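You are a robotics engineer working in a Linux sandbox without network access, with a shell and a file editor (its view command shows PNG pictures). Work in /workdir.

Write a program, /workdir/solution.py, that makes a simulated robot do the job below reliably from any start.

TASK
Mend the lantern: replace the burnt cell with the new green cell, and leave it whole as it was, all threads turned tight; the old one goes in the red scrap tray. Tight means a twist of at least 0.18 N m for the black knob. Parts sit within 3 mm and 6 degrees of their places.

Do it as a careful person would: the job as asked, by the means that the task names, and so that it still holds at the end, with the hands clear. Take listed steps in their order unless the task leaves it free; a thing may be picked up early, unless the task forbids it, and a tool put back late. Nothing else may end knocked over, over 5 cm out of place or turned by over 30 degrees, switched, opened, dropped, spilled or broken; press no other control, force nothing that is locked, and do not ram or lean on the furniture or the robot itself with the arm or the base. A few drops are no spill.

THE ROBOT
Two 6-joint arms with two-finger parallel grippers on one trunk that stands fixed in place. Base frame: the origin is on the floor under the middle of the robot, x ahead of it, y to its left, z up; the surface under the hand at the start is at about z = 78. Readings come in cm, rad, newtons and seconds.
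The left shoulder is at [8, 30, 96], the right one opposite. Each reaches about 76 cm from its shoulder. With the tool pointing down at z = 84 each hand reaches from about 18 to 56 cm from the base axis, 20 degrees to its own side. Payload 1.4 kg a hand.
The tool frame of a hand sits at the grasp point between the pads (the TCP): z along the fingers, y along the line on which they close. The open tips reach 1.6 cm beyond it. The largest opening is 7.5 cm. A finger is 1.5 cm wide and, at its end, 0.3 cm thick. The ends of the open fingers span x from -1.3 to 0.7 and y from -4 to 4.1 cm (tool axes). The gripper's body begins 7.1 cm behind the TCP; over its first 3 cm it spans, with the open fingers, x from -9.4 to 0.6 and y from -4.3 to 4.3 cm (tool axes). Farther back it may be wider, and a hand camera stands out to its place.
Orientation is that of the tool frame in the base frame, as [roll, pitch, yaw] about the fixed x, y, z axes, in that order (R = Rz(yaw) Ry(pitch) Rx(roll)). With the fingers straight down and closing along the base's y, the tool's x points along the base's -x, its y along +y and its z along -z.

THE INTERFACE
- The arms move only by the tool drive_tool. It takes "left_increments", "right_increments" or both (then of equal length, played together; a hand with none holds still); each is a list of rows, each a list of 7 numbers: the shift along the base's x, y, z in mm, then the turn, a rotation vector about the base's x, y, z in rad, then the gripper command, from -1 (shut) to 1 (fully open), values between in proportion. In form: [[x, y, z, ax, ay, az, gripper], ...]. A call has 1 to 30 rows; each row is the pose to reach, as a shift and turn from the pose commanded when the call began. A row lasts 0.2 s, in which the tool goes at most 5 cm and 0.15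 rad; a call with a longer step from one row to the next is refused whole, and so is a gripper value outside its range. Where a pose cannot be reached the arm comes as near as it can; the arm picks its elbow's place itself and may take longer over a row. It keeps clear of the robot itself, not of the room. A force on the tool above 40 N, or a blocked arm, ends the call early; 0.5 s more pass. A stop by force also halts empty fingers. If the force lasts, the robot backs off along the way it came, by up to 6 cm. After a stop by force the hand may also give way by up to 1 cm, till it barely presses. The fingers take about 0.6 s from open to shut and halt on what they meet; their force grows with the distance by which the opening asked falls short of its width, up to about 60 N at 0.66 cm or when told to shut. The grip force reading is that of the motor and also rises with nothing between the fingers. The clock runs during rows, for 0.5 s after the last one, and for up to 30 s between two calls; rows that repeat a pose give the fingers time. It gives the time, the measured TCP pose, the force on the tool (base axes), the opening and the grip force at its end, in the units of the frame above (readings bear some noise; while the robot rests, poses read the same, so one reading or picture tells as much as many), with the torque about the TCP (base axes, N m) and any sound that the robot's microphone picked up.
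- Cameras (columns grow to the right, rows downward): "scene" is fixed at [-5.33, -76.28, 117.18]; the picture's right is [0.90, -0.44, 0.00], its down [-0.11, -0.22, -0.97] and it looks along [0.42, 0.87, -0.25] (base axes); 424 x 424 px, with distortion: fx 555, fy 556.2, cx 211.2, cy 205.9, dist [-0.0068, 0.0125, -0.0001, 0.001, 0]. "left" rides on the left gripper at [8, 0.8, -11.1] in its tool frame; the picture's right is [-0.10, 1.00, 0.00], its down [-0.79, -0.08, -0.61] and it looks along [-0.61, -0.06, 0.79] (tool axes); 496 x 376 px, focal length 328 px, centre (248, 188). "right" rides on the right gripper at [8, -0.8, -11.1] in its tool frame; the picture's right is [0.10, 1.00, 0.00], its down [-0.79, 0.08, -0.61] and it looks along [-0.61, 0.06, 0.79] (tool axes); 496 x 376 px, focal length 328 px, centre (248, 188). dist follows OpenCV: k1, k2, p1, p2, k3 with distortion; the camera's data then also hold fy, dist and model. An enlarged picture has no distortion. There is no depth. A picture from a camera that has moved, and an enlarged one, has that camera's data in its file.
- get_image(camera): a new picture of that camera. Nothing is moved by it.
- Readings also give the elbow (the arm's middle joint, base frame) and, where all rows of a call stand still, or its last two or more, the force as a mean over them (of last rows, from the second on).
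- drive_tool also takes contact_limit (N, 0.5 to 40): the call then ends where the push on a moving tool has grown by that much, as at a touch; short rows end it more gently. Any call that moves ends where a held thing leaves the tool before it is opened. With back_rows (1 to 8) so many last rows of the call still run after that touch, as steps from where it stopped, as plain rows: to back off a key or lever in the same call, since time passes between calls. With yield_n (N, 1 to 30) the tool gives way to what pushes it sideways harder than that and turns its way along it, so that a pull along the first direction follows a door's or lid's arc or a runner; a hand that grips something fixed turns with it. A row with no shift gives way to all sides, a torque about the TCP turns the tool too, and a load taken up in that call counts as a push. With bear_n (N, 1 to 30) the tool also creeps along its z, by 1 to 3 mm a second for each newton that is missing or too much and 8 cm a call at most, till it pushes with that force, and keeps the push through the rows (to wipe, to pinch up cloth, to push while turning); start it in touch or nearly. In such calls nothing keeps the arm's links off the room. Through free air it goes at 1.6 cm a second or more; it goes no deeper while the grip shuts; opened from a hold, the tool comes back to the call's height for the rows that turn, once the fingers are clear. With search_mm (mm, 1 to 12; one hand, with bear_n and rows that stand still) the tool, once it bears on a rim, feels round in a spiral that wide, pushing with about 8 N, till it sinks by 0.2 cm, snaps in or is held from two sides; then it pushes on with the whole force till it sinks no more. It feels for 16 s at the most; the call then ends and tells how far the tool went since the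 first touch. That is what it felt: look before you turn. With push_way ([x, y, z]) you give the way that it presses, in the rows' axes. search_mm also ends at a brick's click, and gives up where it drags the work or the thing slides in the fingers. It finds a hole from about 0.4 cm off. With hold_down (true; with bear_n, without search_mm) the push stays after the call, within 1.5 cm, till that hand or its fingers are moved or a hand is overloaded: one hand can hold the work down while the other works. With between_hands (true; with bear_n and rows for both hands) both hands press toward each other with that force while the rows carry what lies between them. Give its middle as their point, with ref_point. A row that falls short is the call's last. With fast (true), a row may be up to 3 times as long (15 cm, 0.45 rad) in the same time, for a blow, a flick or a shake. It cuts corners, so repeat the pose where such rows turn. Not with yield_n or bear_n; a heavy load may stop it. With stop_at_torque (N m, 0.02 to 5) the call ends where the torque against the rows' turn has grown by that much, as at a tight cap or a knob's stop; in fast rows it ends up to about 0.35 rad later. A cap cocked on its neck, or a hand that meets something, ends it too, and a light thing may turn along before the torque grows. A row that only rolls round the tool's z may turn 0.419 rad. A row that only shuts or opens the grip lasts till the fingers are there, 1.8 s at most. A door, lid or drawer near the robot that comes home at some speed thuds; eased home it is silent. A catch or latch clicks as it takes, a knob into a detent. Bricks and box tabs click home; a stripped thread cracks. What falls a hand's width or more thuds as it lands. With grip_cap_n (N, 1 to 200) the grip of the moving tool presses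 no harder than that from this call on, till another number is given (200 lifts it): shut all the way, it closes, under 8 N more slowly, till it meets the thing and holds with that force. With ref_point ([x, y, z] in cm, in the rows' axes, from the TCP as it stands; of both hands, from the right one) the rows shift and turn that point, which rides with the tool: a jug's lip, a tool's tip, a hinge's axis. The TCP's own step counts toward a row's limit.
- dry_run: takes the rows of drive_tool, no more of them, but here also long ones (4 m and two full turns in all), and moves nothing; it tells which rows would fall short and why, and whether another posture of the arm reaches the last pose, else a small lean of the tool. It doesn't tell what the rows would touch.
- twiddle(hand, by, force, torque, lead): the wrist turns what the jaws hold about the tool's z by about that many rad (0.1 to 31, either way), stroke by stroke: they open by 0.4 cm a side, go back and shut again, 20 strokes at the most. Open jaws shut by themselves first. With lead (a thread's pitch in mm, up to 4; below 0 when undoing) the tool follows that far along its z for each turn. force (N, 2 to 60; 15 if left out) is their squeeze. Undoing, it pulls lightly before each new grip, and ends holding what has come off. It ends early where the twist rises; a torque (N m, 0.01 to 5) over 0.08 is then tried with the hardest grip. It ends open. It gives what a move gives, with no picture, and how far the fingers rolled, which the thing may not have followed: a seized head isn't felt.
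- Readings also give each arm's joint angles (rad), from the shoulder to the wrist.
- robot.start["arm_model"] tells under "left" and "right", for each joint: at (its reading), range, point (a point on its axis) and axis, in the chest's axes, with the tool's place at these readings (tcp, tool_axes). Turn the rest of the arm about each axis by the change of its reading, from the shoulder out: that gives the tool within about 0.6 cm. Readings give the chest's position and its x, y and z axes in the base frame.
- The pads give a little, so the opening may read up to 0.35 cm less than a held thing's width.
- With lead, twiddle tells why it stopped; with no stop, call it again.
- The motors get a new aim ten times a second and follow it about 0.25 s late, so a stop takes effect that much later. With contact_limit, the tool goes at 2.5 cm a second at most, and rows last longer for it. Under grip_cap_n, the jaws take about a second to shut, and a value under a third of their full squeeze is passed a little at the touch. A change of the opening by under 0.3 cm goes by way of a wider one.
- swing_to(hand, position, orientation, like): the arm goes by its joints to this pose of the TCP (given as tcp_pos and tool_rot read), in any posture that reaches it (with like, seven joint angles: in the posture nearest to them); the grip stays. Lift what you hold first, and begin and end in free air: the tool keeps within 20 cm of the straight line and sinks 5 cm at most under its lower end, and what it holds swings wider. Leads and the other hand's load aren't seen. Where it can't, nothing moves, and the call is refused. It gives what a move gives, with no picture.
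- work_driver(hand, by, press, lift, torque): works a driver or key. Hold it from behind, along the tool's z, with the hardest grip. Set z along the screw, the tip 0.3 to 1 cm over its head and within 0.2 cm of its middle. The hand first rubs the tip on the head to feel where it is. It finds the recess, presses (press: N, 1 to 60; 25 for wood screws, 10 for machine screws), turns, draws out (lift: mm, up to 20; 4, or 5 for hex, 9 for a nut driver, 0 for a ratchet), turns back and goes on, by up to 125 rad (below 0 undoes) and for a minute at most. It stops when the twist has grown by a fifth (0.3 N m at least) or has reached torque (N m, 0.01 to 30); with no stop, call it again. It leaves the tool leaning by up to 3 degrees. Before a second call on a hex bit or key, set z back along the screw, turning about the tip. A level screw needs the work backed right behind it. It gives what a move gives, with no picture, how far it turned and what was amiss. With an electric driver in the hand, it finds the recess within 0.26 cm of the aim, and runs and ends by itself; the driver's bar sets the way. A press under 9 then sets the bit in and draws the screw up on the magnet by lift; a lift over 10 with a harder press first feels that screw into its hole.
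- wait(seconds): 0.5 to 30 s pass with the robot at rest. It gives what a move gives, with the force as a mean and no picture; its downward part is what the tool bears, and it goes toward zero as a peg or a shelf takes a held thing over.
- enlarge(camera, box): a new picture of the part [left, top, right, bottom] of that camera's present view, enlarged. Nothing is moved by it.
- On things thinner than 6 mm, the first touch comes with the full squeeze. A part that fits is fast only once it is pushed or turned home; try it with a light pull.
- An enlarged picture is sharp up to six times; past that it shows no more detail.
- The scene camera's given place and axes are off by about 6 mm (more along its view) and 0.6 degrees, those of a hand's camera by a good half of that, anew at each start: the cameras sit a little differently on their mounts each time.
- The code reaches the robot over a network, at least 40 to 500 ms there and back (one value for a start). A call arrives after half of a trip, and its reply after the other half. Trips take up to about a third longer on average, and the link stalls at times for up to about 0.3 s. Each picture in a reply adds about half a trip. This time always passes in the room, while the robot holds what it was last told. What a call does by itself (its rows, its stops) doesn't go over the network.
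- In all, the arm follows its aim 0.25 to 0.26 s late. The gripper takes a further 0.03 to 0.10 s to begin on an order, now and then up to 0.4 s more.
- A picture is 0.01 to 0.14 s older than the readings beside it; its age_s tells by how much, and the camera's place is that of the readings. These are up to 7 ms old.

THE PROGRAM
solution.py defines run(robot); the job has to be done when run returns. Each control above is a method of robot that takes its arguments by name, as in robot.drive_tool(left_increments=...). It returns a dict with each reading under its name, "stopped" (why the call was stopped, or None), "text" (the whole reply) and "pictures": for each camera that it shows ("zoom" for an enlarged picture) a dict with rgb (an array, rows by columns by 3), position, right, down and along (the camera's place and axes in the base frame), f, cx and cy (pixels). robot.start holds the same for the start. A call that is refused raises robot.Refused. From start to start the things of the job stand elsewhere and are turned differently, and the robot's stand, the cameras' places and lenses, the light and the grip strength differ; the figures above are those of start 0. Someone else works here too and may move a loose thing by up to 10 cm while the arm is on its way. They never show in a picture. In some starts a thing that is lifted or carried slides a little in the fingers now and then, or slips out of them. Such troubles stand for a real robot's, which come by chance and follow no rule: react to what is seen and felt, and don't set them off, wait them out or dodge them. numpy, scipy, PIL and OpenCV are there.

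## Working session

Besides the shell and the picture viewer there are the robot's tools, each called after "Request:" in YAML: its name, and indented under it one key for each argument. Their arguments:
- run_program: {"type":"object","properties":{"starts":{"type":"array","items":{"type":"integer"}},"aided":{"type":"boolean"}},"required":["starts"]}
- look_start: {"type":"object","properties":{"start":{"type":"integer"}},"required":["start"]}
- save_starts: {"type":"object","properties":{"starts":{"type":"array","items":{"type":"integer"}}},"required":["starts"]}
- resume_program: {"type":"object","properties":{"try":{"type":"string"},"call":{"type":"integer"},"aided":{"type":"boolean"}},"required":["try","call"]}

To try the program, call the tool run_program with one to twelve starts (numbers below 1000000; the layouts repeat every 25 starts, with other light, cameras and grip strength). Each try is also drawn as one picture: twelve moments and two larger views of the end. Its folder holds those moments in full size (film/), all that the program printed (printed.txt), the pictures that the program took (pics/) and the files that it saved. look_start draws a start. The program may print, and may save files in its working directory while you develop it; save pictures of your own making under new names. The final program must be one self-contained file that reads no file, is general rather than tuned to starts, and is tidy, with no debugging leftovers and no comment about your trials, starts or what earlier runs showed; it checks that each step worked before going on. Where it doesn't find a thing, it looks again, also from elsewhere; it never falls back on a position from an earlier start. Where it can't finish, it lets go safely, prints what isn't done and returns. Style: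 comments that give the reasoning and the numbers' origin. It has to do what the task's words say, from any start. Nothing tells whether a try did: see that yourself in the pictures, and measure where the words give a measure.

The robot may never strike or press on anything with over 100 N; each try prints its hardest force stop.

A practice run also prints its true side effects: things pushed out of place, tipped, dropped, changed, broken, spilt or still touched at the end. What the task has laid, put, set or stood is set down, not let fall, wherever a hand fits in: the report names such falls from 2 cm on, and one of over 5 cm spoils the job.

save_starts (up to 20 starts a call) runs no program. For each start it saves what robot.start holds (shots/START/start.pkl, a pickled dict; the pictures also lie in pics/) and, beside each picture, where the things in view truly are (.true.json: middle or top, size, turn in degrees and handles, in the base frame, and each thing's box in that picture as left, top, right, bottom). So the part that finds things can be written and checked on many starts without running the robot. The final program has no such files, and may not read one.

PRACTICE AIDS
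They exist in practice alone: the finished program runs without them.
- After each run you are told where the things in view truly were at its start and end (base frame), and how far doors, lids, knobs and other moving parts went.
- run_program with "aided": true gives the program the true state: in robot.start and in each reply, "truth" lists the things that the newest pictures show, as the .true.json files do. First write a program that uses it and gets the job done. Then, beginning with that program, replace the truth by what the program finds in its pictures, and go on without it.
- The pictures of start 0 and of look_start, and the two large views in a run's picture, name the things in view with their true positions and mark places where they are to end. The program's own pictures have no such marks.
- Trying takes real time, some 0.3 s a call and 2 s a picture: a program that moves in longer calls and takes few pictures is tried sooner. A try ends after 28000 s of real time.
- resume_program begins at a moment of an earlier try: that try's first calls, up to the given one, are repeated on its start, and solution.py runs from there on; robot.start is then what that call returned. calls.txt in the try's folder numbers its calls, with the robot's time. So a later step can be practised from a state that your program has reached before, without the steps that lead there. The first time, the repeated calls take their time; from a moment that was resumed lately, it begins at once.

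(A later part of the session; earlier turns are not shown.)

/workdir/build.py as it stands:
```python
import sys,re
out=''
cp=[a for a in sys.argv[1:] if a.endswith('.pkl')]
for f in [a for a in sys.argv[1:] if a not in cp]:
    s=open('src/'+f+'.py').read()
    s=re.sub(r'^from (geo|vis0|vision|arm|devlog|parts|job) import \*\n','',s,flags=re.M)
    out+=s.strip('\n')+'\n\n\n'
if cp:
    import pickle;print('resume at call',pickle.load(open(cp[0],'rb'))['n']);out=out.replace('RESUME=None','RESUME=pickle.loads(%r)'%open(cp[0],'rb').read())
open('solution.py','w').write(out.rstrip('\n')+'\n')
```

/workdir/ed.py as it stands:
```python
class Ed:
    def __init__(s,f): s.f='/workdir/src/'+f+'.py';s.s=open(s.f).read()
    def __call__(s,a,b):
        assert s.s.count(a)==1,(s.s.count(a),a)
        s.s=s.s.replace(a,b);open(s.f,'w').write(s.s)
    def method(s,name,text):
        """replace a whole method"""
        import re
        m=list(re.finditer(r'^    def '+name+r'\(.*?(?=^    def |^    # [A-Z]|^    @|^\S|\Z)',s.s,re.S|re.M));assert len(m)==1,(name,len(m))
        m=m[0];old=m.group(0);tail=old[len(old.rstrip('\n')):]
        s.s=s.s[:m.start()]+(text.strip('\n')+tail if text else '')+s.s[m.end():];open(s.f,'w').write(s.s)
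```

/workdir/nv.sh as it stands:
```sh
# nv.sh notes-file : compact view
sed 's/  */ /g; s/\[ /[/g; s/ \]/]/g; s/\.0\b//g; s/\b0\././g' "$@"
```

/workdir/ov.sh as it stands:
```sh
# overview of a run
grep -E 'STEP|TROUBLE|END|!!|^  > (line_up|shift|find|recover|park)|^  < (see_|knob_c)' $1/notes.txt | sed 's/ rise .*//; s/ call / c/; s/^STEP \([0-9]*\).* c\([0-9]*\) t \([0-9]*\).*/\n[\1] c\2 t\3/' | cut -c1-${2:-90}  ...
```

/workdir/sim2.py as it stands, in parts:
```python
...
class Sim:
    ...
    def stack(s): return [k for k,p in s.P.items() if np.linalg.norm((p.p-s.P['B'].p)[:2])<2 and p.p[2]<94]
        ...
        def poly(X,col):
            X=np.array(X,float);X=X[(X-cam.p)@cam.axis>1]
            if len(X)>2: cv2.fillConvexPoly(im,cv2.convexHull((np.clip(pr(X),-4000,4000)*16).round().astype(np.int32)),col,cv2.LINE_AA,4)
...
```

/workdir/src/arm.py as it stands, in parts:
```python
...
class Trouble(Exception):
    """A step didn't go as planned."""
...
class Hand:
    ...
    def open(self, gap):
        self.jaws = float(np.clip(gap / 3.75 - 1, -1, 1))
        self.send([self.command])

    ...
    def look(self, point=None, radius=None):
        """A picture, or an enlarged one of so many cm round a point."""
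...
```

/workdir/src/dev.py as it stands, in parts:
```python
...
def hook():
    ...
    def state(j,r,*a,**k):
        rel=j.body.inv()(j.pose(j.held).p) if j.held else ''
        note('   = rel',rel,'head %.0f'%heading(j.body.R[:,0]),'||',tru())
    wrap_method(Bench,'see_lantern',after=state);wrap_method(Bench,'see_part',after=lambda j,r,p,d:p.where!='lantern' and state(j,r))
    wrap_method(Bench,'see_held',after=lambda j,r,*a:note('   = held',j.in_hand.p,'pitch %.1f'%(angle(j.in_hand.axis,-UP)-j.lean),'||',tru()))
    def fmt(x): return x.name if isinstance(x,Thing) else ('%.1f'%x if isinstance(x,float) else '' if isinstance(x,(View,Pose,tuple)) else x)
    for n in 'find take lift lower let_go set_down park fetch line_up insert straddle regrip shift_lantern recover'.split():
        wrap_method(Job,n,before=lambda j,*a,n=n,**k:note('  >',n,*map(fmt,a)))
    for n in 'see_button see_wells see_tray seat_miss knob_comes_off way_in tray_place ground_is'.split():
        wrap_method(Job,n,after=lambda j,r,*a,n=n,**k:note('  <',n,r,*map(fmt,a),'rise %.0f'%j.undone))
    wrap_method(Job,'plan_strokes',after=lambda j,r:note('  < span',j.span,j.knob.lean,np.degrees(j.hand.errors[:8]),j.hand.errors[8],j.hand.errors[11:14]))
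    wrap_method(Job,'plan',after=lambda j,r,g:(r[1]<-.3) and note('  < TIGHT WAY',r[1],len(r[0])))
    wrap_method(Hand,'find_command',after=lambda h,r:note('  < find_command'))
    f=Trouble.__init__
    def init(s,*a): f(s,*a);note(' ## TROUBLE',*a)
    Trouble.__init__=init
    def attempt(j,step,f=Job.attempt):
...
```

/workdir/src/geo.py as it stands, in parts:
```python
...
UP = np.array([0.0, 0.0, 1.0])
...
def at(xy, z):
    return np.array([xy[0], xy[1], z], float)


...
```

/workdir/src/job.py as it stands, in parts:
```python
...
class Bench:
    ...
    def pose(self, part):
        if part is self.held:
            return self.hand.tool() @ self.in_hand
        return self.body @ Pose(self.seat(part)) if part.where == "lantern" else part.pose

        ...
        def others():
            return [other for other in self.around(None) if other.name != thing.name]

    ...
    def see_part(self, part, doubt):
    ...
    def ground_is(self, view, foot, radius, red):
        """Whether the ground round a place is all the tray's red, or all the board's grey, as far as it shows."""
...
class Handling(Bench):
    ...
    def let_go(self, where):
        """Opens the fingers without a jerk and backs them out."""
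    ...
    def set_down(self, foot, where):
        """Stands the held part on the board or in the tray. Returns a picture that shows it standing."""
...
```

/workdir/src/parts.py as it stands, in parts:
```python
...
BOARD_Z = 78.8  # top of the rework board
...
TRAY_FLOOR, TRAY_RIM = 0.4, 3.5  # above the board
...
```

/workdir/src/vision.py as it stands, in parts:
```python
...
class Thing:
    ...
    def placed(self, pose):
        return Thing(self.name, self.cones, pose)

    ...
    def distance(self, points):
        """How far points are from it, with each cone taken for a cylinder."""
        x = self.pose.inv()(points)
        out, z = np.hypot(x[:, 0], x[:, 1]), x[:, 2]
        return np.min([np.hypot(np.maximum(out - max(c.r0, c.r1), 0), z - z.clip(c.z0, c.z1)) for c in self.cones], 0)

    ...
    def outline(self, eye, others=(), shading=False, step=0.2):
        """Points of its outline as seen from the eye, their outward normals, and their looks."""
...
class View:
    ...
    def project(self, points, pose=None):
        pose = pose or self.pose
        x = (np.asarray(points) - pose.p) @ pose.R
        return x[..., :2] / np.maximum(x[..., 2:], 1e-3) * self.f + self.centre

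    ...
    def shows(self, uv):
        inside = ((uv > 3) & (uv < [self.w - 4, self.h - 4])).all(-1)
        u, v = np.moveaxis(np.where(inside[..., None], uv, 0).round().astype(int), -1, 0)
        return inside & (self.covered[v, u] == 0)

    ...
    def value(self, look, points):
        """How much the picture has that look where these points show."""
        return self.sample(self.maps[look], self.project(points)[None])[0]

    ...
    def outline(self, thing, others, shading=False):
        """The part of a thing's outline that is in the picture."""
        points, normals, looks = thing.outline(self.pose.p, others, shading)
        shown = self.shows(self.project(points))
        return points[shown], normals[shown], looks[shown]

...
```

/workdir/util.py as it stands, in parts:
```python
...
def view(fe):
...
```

```bash
cd /workdir; cat > /tmp/e1.py <<'E'
from ed import Ed
r=Ed('job')
r('''            shown = len(view.outline(thing.placed(pose), others())[0]) / len(thing.placed(pose).outline(view.pose.p)[0])
            return share * min(1, shown / 0.6), pose  # one straight edge isn't a thing
''','''            shown = len(view.outline(thing.placed(pose), others())[0]) / len(thing.placed(pose).outline(view.pose.p)[0])
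            green = np.median(view.value("green", pose(np.outer(np.linspace(0.1, 0.9, 9), UP * thing.height)))) > 0.15
            if any(other.distance(pose.p[None]) < 0.5 for other in others()) or (green and thing.cones[0].look != "green"):
                return 0, pose
            return share * min(1, shown / 0.6), pose  # one straight edge isn't a thing
''')
r('''        """Stands the held part on the board or in the tray. Returns a picture that shows it standing."""''','''        """Stands the held part on the board or in the tray."""''')
r('''        self.let_go(where)
        return self.see_part(part, 0.5)
''','''        self.let_go(where)
''')
r('''                return self.set_down(foot, "board")
''','''                self.set_down(foot, "board")
                return self.see_part(part, 0.5)
''')
r('''        if not self.ground_is(self.set_down(foot, "tray"), cell.pose.p, 2.1, True):
            cell.where = "board"
            raise Trouble("the burnt cell isn't in the tray")
''','''        self.set_down(foot, "tray")
        if not self.tray_holds_cell(self.hand.look()):
            cell.where = "lost"
            raise Trouble("the burnt cell isn't in the tray")
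''')
r('''    def find_tray(self):
''','''    def tray_holds_cell(self, view):
        """Whether the tray's floor shows red, but for a dark patch of a third of a cell's size (4 cm2) or more."""
        floor = np.array([at(place, BOARD_Z + TRAY_FLOOR) for place in self.tray if place[2] > 1])
        floor = floor[view.shows(view.project(floor))]
        if not len(floor):
            return False
        red, dark = view.value("red", floor) > 0.3, view.value("dark", floor)
        return red.mean() > 0.4 and np.sum(~red & (dark > np.median(dark[red]) + 0.1)) >= 16

    def find_tray(self):
''')
r('''        if abs(hand.gap - width) > 0.5:
            raise Trouble("the fingers missed their hold on the lantern")
''','''        if hand.gap < width - 1.5:  # they are on the bare rod
            self.knob.where = "lost"
        if abs(hand.gap - width) > 0.5:
            raise Trouble("the fingers missed their hold on the lantern")
''')
E
python3 /tmp/e1.py; sed -i "s/tray_place ground_is'/tray_place ground_is tray_holds_cell'/" src/dev.py; cat sim2.py | sed -n 1,200p
```

```text
"""stand-in with flat rendering and crude contact; only for catching logic errors"""
import sys,os,pickle,json,time,runpy
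sys.path.insert(0,'/workdir/src')
from arm import *
class Sim:
    class Refused(Exception):pass
    def __init__(s,st):
        s.start=pickle.load(open(f'/workdir/shots/{st}/start.pkl','rb'));rng=np.random.default_rng(st)
        tr={t['name']:t for c in('left','right','scene') for t in json.load(open(f'/workdir/shots/{st}/pics/000_{c}.true.json'))['things'] if 'centre' in t}
        s.H={k:Hand(None,k,s.start) for k in('left','right')};h=s.h=s.H['left'];h.errors[:11]+=rng.normal(size=11)*ERROR_SPREAD[:11]*.6
        s.cmd={k:x.read for k,x in s.H.items()}
        s.r={k:v for k,v in s.start.items() if k not in('pictures','arm_model')};s.r['text']='';s.r['stopped']=None
        L=np.array(tr['lantern body']['centre']);s.L0=L;s.tray=np.array(tr['red scrap tray']['centre']) if 'red scrap tray' in tr else L+[-1,-28.5,0]
        B=Pose(at(L,78.8),turn(180));c=tr['green cell']['centre'] if 'green cell' in tr else L+[-8,-10,0]
        s.P={'B':B,'T':B.raised(4.8),'H':B.raised(11.5),'K':B.raised(13.8),'bc':B@Pose([0,1.45,.45]),'g':B@Pose([0,-1.45,.45]),'gc':Pose(at(c,78.8))}
        s.C={'B':BODY+ROD,'T':TOWER,'H':HAT,'K':KNOB,'bc':ANY_CELL,'g':GREEN_CELL,'gc':GREEN_CELL}
        s.held=None;s.turns=0.;s.gap=7.5;s.tw=0;s.on=True
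    def stack(s): return [k for k,p in s.P.items() if np.linalg.norm((p.p-s.P['B'].p)[:2])<2 and p.p[2]<94]
    def floor(s,k,p):
        d=(p.p-s.P['B'].p)[:2];r=np.linalg.norm(d)
        if k=='B' or r>3.6: return 78.8+.4*(np.abs(p.p-s.tray)[:2]<5).all()
        if k in('bc','gc'):
            ok=np.linalg.norm(s.P['B'].inv()(p.p)[:2]-[0,1.45])<.25 or s.P[k].p[2]<83.4;return 78.8+(.45 if ok else 5)
        seat,mouth={'T':(4.8,12.4),'H':(11.5,14.8),'K':(14.4,14.8)}[k]
        return 78.8+(seat if r<.22 or s.P[k].p[2]<78.8+mouth-.15 else mouth)
    def row(s,side,goal,g):
        h=s.H[side];aim=h.chain.inverse(goal,h.q)[0];q=np.clip(h.q,aim-FRICTION,aim+FRICTION);T0=h.tool()
        h.slack=np.clip(h.slack+h.q-q,-PLAY,PLAY);h.q=q
        if side=='right': return
        T=h.tool();k=s.held
        if k:
            p=T@s.grip;whole=k=='B' or (k=='K' and s.on)
            if k=='K' and p.p[2]<93.35 and 'K' in s.stack():
                d=wrap(heading(T.R[:,1])-heading(T0.R[:,1]))/360
                if s.P['B'].p[2]<79.1: s.turns=min(s.turns+d,6.3);s.on=s.turns<5.8;s.tw=-np.sign(d)*(.13+max(0,.02-s.turns)*360*.0125) if abs(d)>1e-4 else s.tw
            whole=k=='B' or (k=='K' and s.on)
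            f=(78.8+(0 if k=='B' else 13.8+max(0,s.turns)*.1)) if whole else s.floor(k,p)
            if p.p[2]<f:
                want=T.shifted(UP*(f-p.p[2]))
                if whole and k=='K': want=T0.turned(turn(heading(T.R[:,1])-heading(T0.R[:,1])),s.P[k].p).shifted(UP*(f-s.P[k].p[2]))
                h.q=h.motors(want,h.q)[0]-h.slack;T=h.tool();p=T@s.grip
            if whole:
                up=p.p[2]-f>.3
                if up or s.P['B'].p[2]>78.85:
                    M=Pose(p.p,turn(heading(p.R[:,0])))@Pose(s.P[k].p,turn(heading(s.P[k].R[:,0]))).inv()
                    for n in s.stack():
                        if n!=k: s.P[n]=M@s.P[n]
                    dz=78.8+max(0,p.p[2]-f)-s.P['B'].p[2]
                    for n in s.stack():
                        if n!=k: s.P[n]=s.P[n].shifted(UP*dz)
                if k=='K' or up or s.P['B'].p[2]>78.85: s.P[k]=Pose(p.p,turn(heading(p.R[:,0])))
            else: s.P[k]=p
        want=(g+1)*3.75
        if k and want>s.gap+.3:
            p=s.P[k];s.held=None
            if k=='B' or (k=='K' and s.on):
                dz=78.8-s.P['B'].p[2]
                for n in s.stack(): s.P[n]=s.P[n].shifted(UP*dz)
            else:
                f=s.floor(k,p);s.P[k]=Pose(at(p.p,f))
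                if p.p[2]-f>.5: print('DROP',k,p.p[2]-f)
            if k in'THK' and k in s.stack(): s.P[k]=Pose(at(s.P['B'].p,s.P[k].p[2]))
        if not s.held:
            s.gap=want;tip=T(TIP);best=0
            if want<.1:
                for n,p in s.P.items():
                    z=tip[2]-p.p[2];w,lo,hi={'B':(.6,9,13),'T':(6,0,2.5),'H':(2.4,1,2),'K':(2.8,-.5,1.1)}.get(n,(1.8,3,6))
                    if np.linalg.norm((tip-p.p)[:2])<1.1 and lo<z<hi and w>best: best,s.held=w,n
                if s.held:
                    n=s.held;s.gap=best-.1;s.grip=T.inv()@s.P[n];print('grip',n,s.grip.p.round(2)) if abs(s.grip.p[1])>.25 else 0
    def drive_tool(s,**kw):
        s.r=dict(s.r,stopped=None)
        for side in('left','right'):
            rows=kw.get(side+'_increments')
            if not rows: continue
            a=np.array([[0]*7]+rows);k=3 if kw.get('fast') else 1
            assert len(rows)<=30 and np.linalg.norm(np.diff(a[:,:3],axis=0),axis=1).max()<=50*k
            Rs=Rotation.from_rotvec(a[:,3:6]);assert (Rs[1:]*Rs[:-1].inv()).magnitude().max()<=.15*k
            o=s.cmd[side];h=s.H[side]
            for r in a[1:]:
                s.cmd[side]=Pose(o.p+r[:3]/10,rot(r[3:6])@o.R);s.row(side,s.cmd[side],r[6]);s.r['t']=round(s.r['t']+.2,1)
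                if 'stop_at_torque' in kw and s.tw>.13+kw['stop_at_torque']: s.r['stopped']='torque';s.cmd[side]=h.chain.forward(h.q)[0];break
            T=h.read=h.chain.forward(h.q)[0];s.r['t']=round(s.r['t']+.9,1)
            s.r.update({side+'_tcp_pos':T.p,side+'_tool_rot':Rotation.from_matrix(T.R).as_euler('xyz'),side+'_joint angles':np.insert(h.q,2,0)})
        s.r['left_finger_gap']=s.gap;s.r['left_ft_torque']=[0,0,round(s.tw,2) if s.held=='K' else 0]
        return s.r
    def render(s,box):
        h=s.h;w=h.wide;T=h.tool();cam=T@h.bracket;k=w.w/(box[2]-box[0]);f=w.f[0]*k;c=(w.centre+.5-box[:2])*k
        pr=lambda X:(lambda x:x[:,:2]/np.maximum(x[:,2:],.3)*f+c-.5)((np.asarray(X)-cam.p)@cam.R)
        im=np.zeros((w.h,w.w,3),np.uint8)+np.uint8([50,45,40])
        def poly(X,col):
            X=np.array(X,float);X=X[(X-cam.p)@cam.axis>1]
            if len(X)>2: cv2.fillConvexPoly(im,cv2.convexHull((np.clip(pr(X),-4000,4000)*16).round().astype(np.int32)),col,cv2.LINE_AA,4)
        poly([(s.L0[0]-1+x,s.L0[1]+y,78.8) for x in np.linspace(-12,12,13) for y in np.linspace(-38,38,39)],(140,143,146))
        items=[(s.tray,[(s.tray[0]+x,s.tray[1]+y,z) for x in(-6.5,6.5) for y in(-6,6) for z in(78.8,82.3)],(150,30,25),0)]
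        a=np.linspace(0,2*np.pi,60);ring=np.c_[np.cos(a),np.sin(a),0*a]
        for n,p in s.P.items():
            for cn in s.C[n]:
                col={'K':(28,28,30),'bc':(45,35,28)}.get(n) or ((175,178,175) if cn.look is None else (90,90,90) if cn.look=='any' else (70,170,90) if n in('g','gc') else (35,100,58))
                z0=cn.z0
                if n in('g','bc','gc') and n in s.stack() and p.p[2]<s.P['B'].p[2]+4.7: z0=max(z0,s.P['B'].p[2]+4.7-p.p[2])
                if n in('g','bc') and 'T' in s.stack() and s.P['T'].p[2]<s.P['B'].p[2]+6: continue
                top=p(UP*cn.z1)[2]
                segs=[(z0,cn.z1)] if cn.r0!=.3 and cn.r0!=.275 else [(z,min(z+.5,cn.z1)) for z in np.arange(z0,cn.z1,.5)]
                for z0,z1 in segs: items.append((p.p,p(np.vstack([ring*(cn.r0-.02)+UP*z0,ring*(cn.r1-.02)+UP*z1])),col,p(UP*z0)[2]+(2.3 if n in('g','bc','gc') and np.linalg.norm((p.p-cam.p)[:2])<np.linalg.norm((s.P['B'].p-cam.p)[:2])-.7 else 0)))
        B=s.P['B']
        if (cam.p-B(BUTTON))@B.R[:,0]>0: items.append((B.p,B(BUTTON+.55*ring[:,[2,0,1]]),(30,30,30),B.p[2]+1))
        items.sort(key=lambda i:(-round(np.linalg.norm(((B.p if np.linalg.norm((i[0]-B.p)[:2])<2 else i[0])-cam.p)[:2]),1),i[3]))
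        for _,X,col,_ in items: poly(X,col)
        for sg in(-1,1): poly(T((np.vstack([FINGER,[(.6,3,-6),(-6,0,-6)]])+[0,s.gap/2,0])*[1,sg,1]),(40,40,42))
        im=np.clip(im+np.random.normal(0,1.5,im.shape),0,255).astype(np.uint8);rd=h.read@h.bracket
        if os.environ.get('PICS'): s.k=getattr(s,'k',0)+1;cv2.imwrite('p%03d.png'%s.k,im[...,::-1])
        return dict(rgb=im,position=rd.p,right=rd.R[:,0],down=rd.R[:,1],along=rd.R[:,2],f=f,cx=c[0],cy=c[1])
    def truth(s):
        N={'K':'black knob','B':'lantern body','H':'lantern hat','T':'light tower','gc':'green cell','bc':'burnt cell'}
        return [dict(name=n,centre=s.P[k].p.round(1).tolist(),yaw=round(heading(s.P[k].R[:,0]))) for k,n in N.items()]
    def get_image(s,camera): return dict(pictures={camera:s.render(np.array([0,0,496,376]))},truth=s.truth())
    def enlarge(s,camera,box):
        assert box[0]>=0 and box[1]>=0 and box[2]<=496 and box[3]<=376
        return dict(pictures=dict(zoom=s.render(np.array(box))),truth=s.truth())
if __name__=='__main__':
    d='/tmp/sim'+sys.argv[1];os.makedirs(d,exist_ok=True);os.chdir(d);os.system('rm -f *');t=time.time()
    m=Sim(int(sys.argv[1]));runpy.run_path(sys.argv[2] if len(sys.argv)>2 else "/workdir/solution.py")['run'](m);print('t',m.r['t'],'cpu',round(time.time()-t),'turns',round(m.turns,2),m.truth())
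```

```bash
cd /workdir; python3 - <<'E'
s=open('sim2.py').read()
s=s.replace("if whole and k=='K': want=","if k=='K' and 'K' in s.stack() and f<93.35: want=")
s=s.replace("        for _,X,col,_ in items: poly(X,col)","        items.sort(key=lambda i:i[2]!=(150,30,25))\n        for _,X,col,_ in items: poly(X,col)")
open('sim2.py','w').write(s)
E
python3 build.py geo vision parts arm job dev; (python3 sim2.py 0 > /tmp/o0.txt 2>&1 &  python3 sim2.py 19 > /tmp/o19.txt 2>&1; wait); for s in 0 19; do tail -c 700 /tmp/o$s.txt; sh ov.sh /tmp/sim$s 70; done
```

```text
The lantern is mended.
t 955.4 cpu 41 turns -0.07 [{'name': 'black knob', 'centre': [43.3, 15.5, 92.6], 'yaw': 0}, {'name': 'lantern body', 'centre': [43.3, 15.5, 78.8], 'yaw': -176}, {'name': 'lantern hat', 'centre': [43.3, 15.5, 90.3], 'yaw': 0}, {'name': 'light tower', 'centre': [43.3, 15.5, 83.6], 'yaw': 0}, {'name': 'green cell', 'centre': [43.3, 14.0, 79.2], 'yaw': 120}, {'name': 'burnt cell', 'centre': [42.7, -13.9, 79.2], 'yaw': 0}]
;[0] c0 t0
[1] c3 t6;> find lantern 2.5;< see_button True ;< see_button False ;< see_button True ;< see_button True ;< see_button True 
[2] c23 t36;> find new cell 1 -22
[3] c27 t42;< knob_comes_off True;> park
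[4] c153 t308;> park
[5] c173 t339;> park
[6] c193 t371;< see_button True ;< see_wells 272;> shift_lantern -116.4 [42.92 15.25 78.78];< see_button False ;< see_wells 268;< see_tray False ;< see_tray True ;< see_tray True 
[7] c240 t442;> line_up new cell -5.7 0;> line_up new cell -5.7 .2
[8] c279 t491;< see_button False ;> shift_lantern 120.3 [42.92 15.25 78.78];< see_button True 
[9] c298 t525;> line_up light tower 3 0;> line_up light tower 3 .2
[10] c337 t578;> line_up hat 3 0;> line_up hat 3 .2;> line_up hat 3 -.2;> line_up hat 3 .4
[11] c404 t657;> line_up knob 0 0;> line_up knob 0 .2
[12] c555 t949;< see_button True 
[13] c557 t951;END t 955.4 real 40;
DROP K 0.6325604772622171
The lantern is mended.
t 1000.2 cpu 42 turns -0.08 [{'name': 'black knob', 'centre': [48.1, 15.6, 92.6], 'yaw': 0}, {'name': 'lantern body', 'centre': [48.1, 15.6, 78.8], 'yaw': -175}, {'name': 'lantern hat', 'centre': [48.1, 15.6, 90.3], 'yaw': 0}, {'name': 'light tower', 'centre': [48.1, 15.6, 83.6], 'yaw': 0}, {'name': 'green cell', 'centre': [48.2, 14.1, 79.3], 'yaw': 118}, {'name': 'burnt cell', 'centre': [47.3, -13.4, 79.2], 'yaw': 0}]
;[0] c0 t0
[1] c3 t6;> find lantern 2.5;< see_button True ;< see_button False ;< see_button True ;< see_button True ;< see_button True 
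[2] c23 t36;> find new cell 1 -22
[3] c27 t42;< knob_comes_off True;> park
[4] c174 t334;> park
[5] c194 t364;> park
[6] c214 t395;< see_button True ;< see_wells 276;> shift_lantern -113.5 [47.73 15.31 78.75];< see_button False ;< see_wells 272;< see_tray False ;< see_tray False ;< see_tray False ;< see_tray False ;< see_tray False ;< see_tray True ;< see_tray True 
[7] c269 t482;> line_up new cell -5.6 0;> line_up new cell -5.6 .2
[8] c308 t531;< see_button False ;> shift_lantern 118.4 [47.73 15.31 78.75];< see_button True 
[9] c327 t564;> line_up light tower -11 0;> line_up light tower -11 .2
[10] c366 t617;> line_up hat 4 0;> line_up hat 4 .2;> line_up hat 4 -.2;> line_up hat 4 .4
[11] c433 t697;> line_up knob 0 0;> line_up knob 0 .2
[12] c594 t994;< see_button True 
[13] c596 t996;END t 1000.2 real 42;
```

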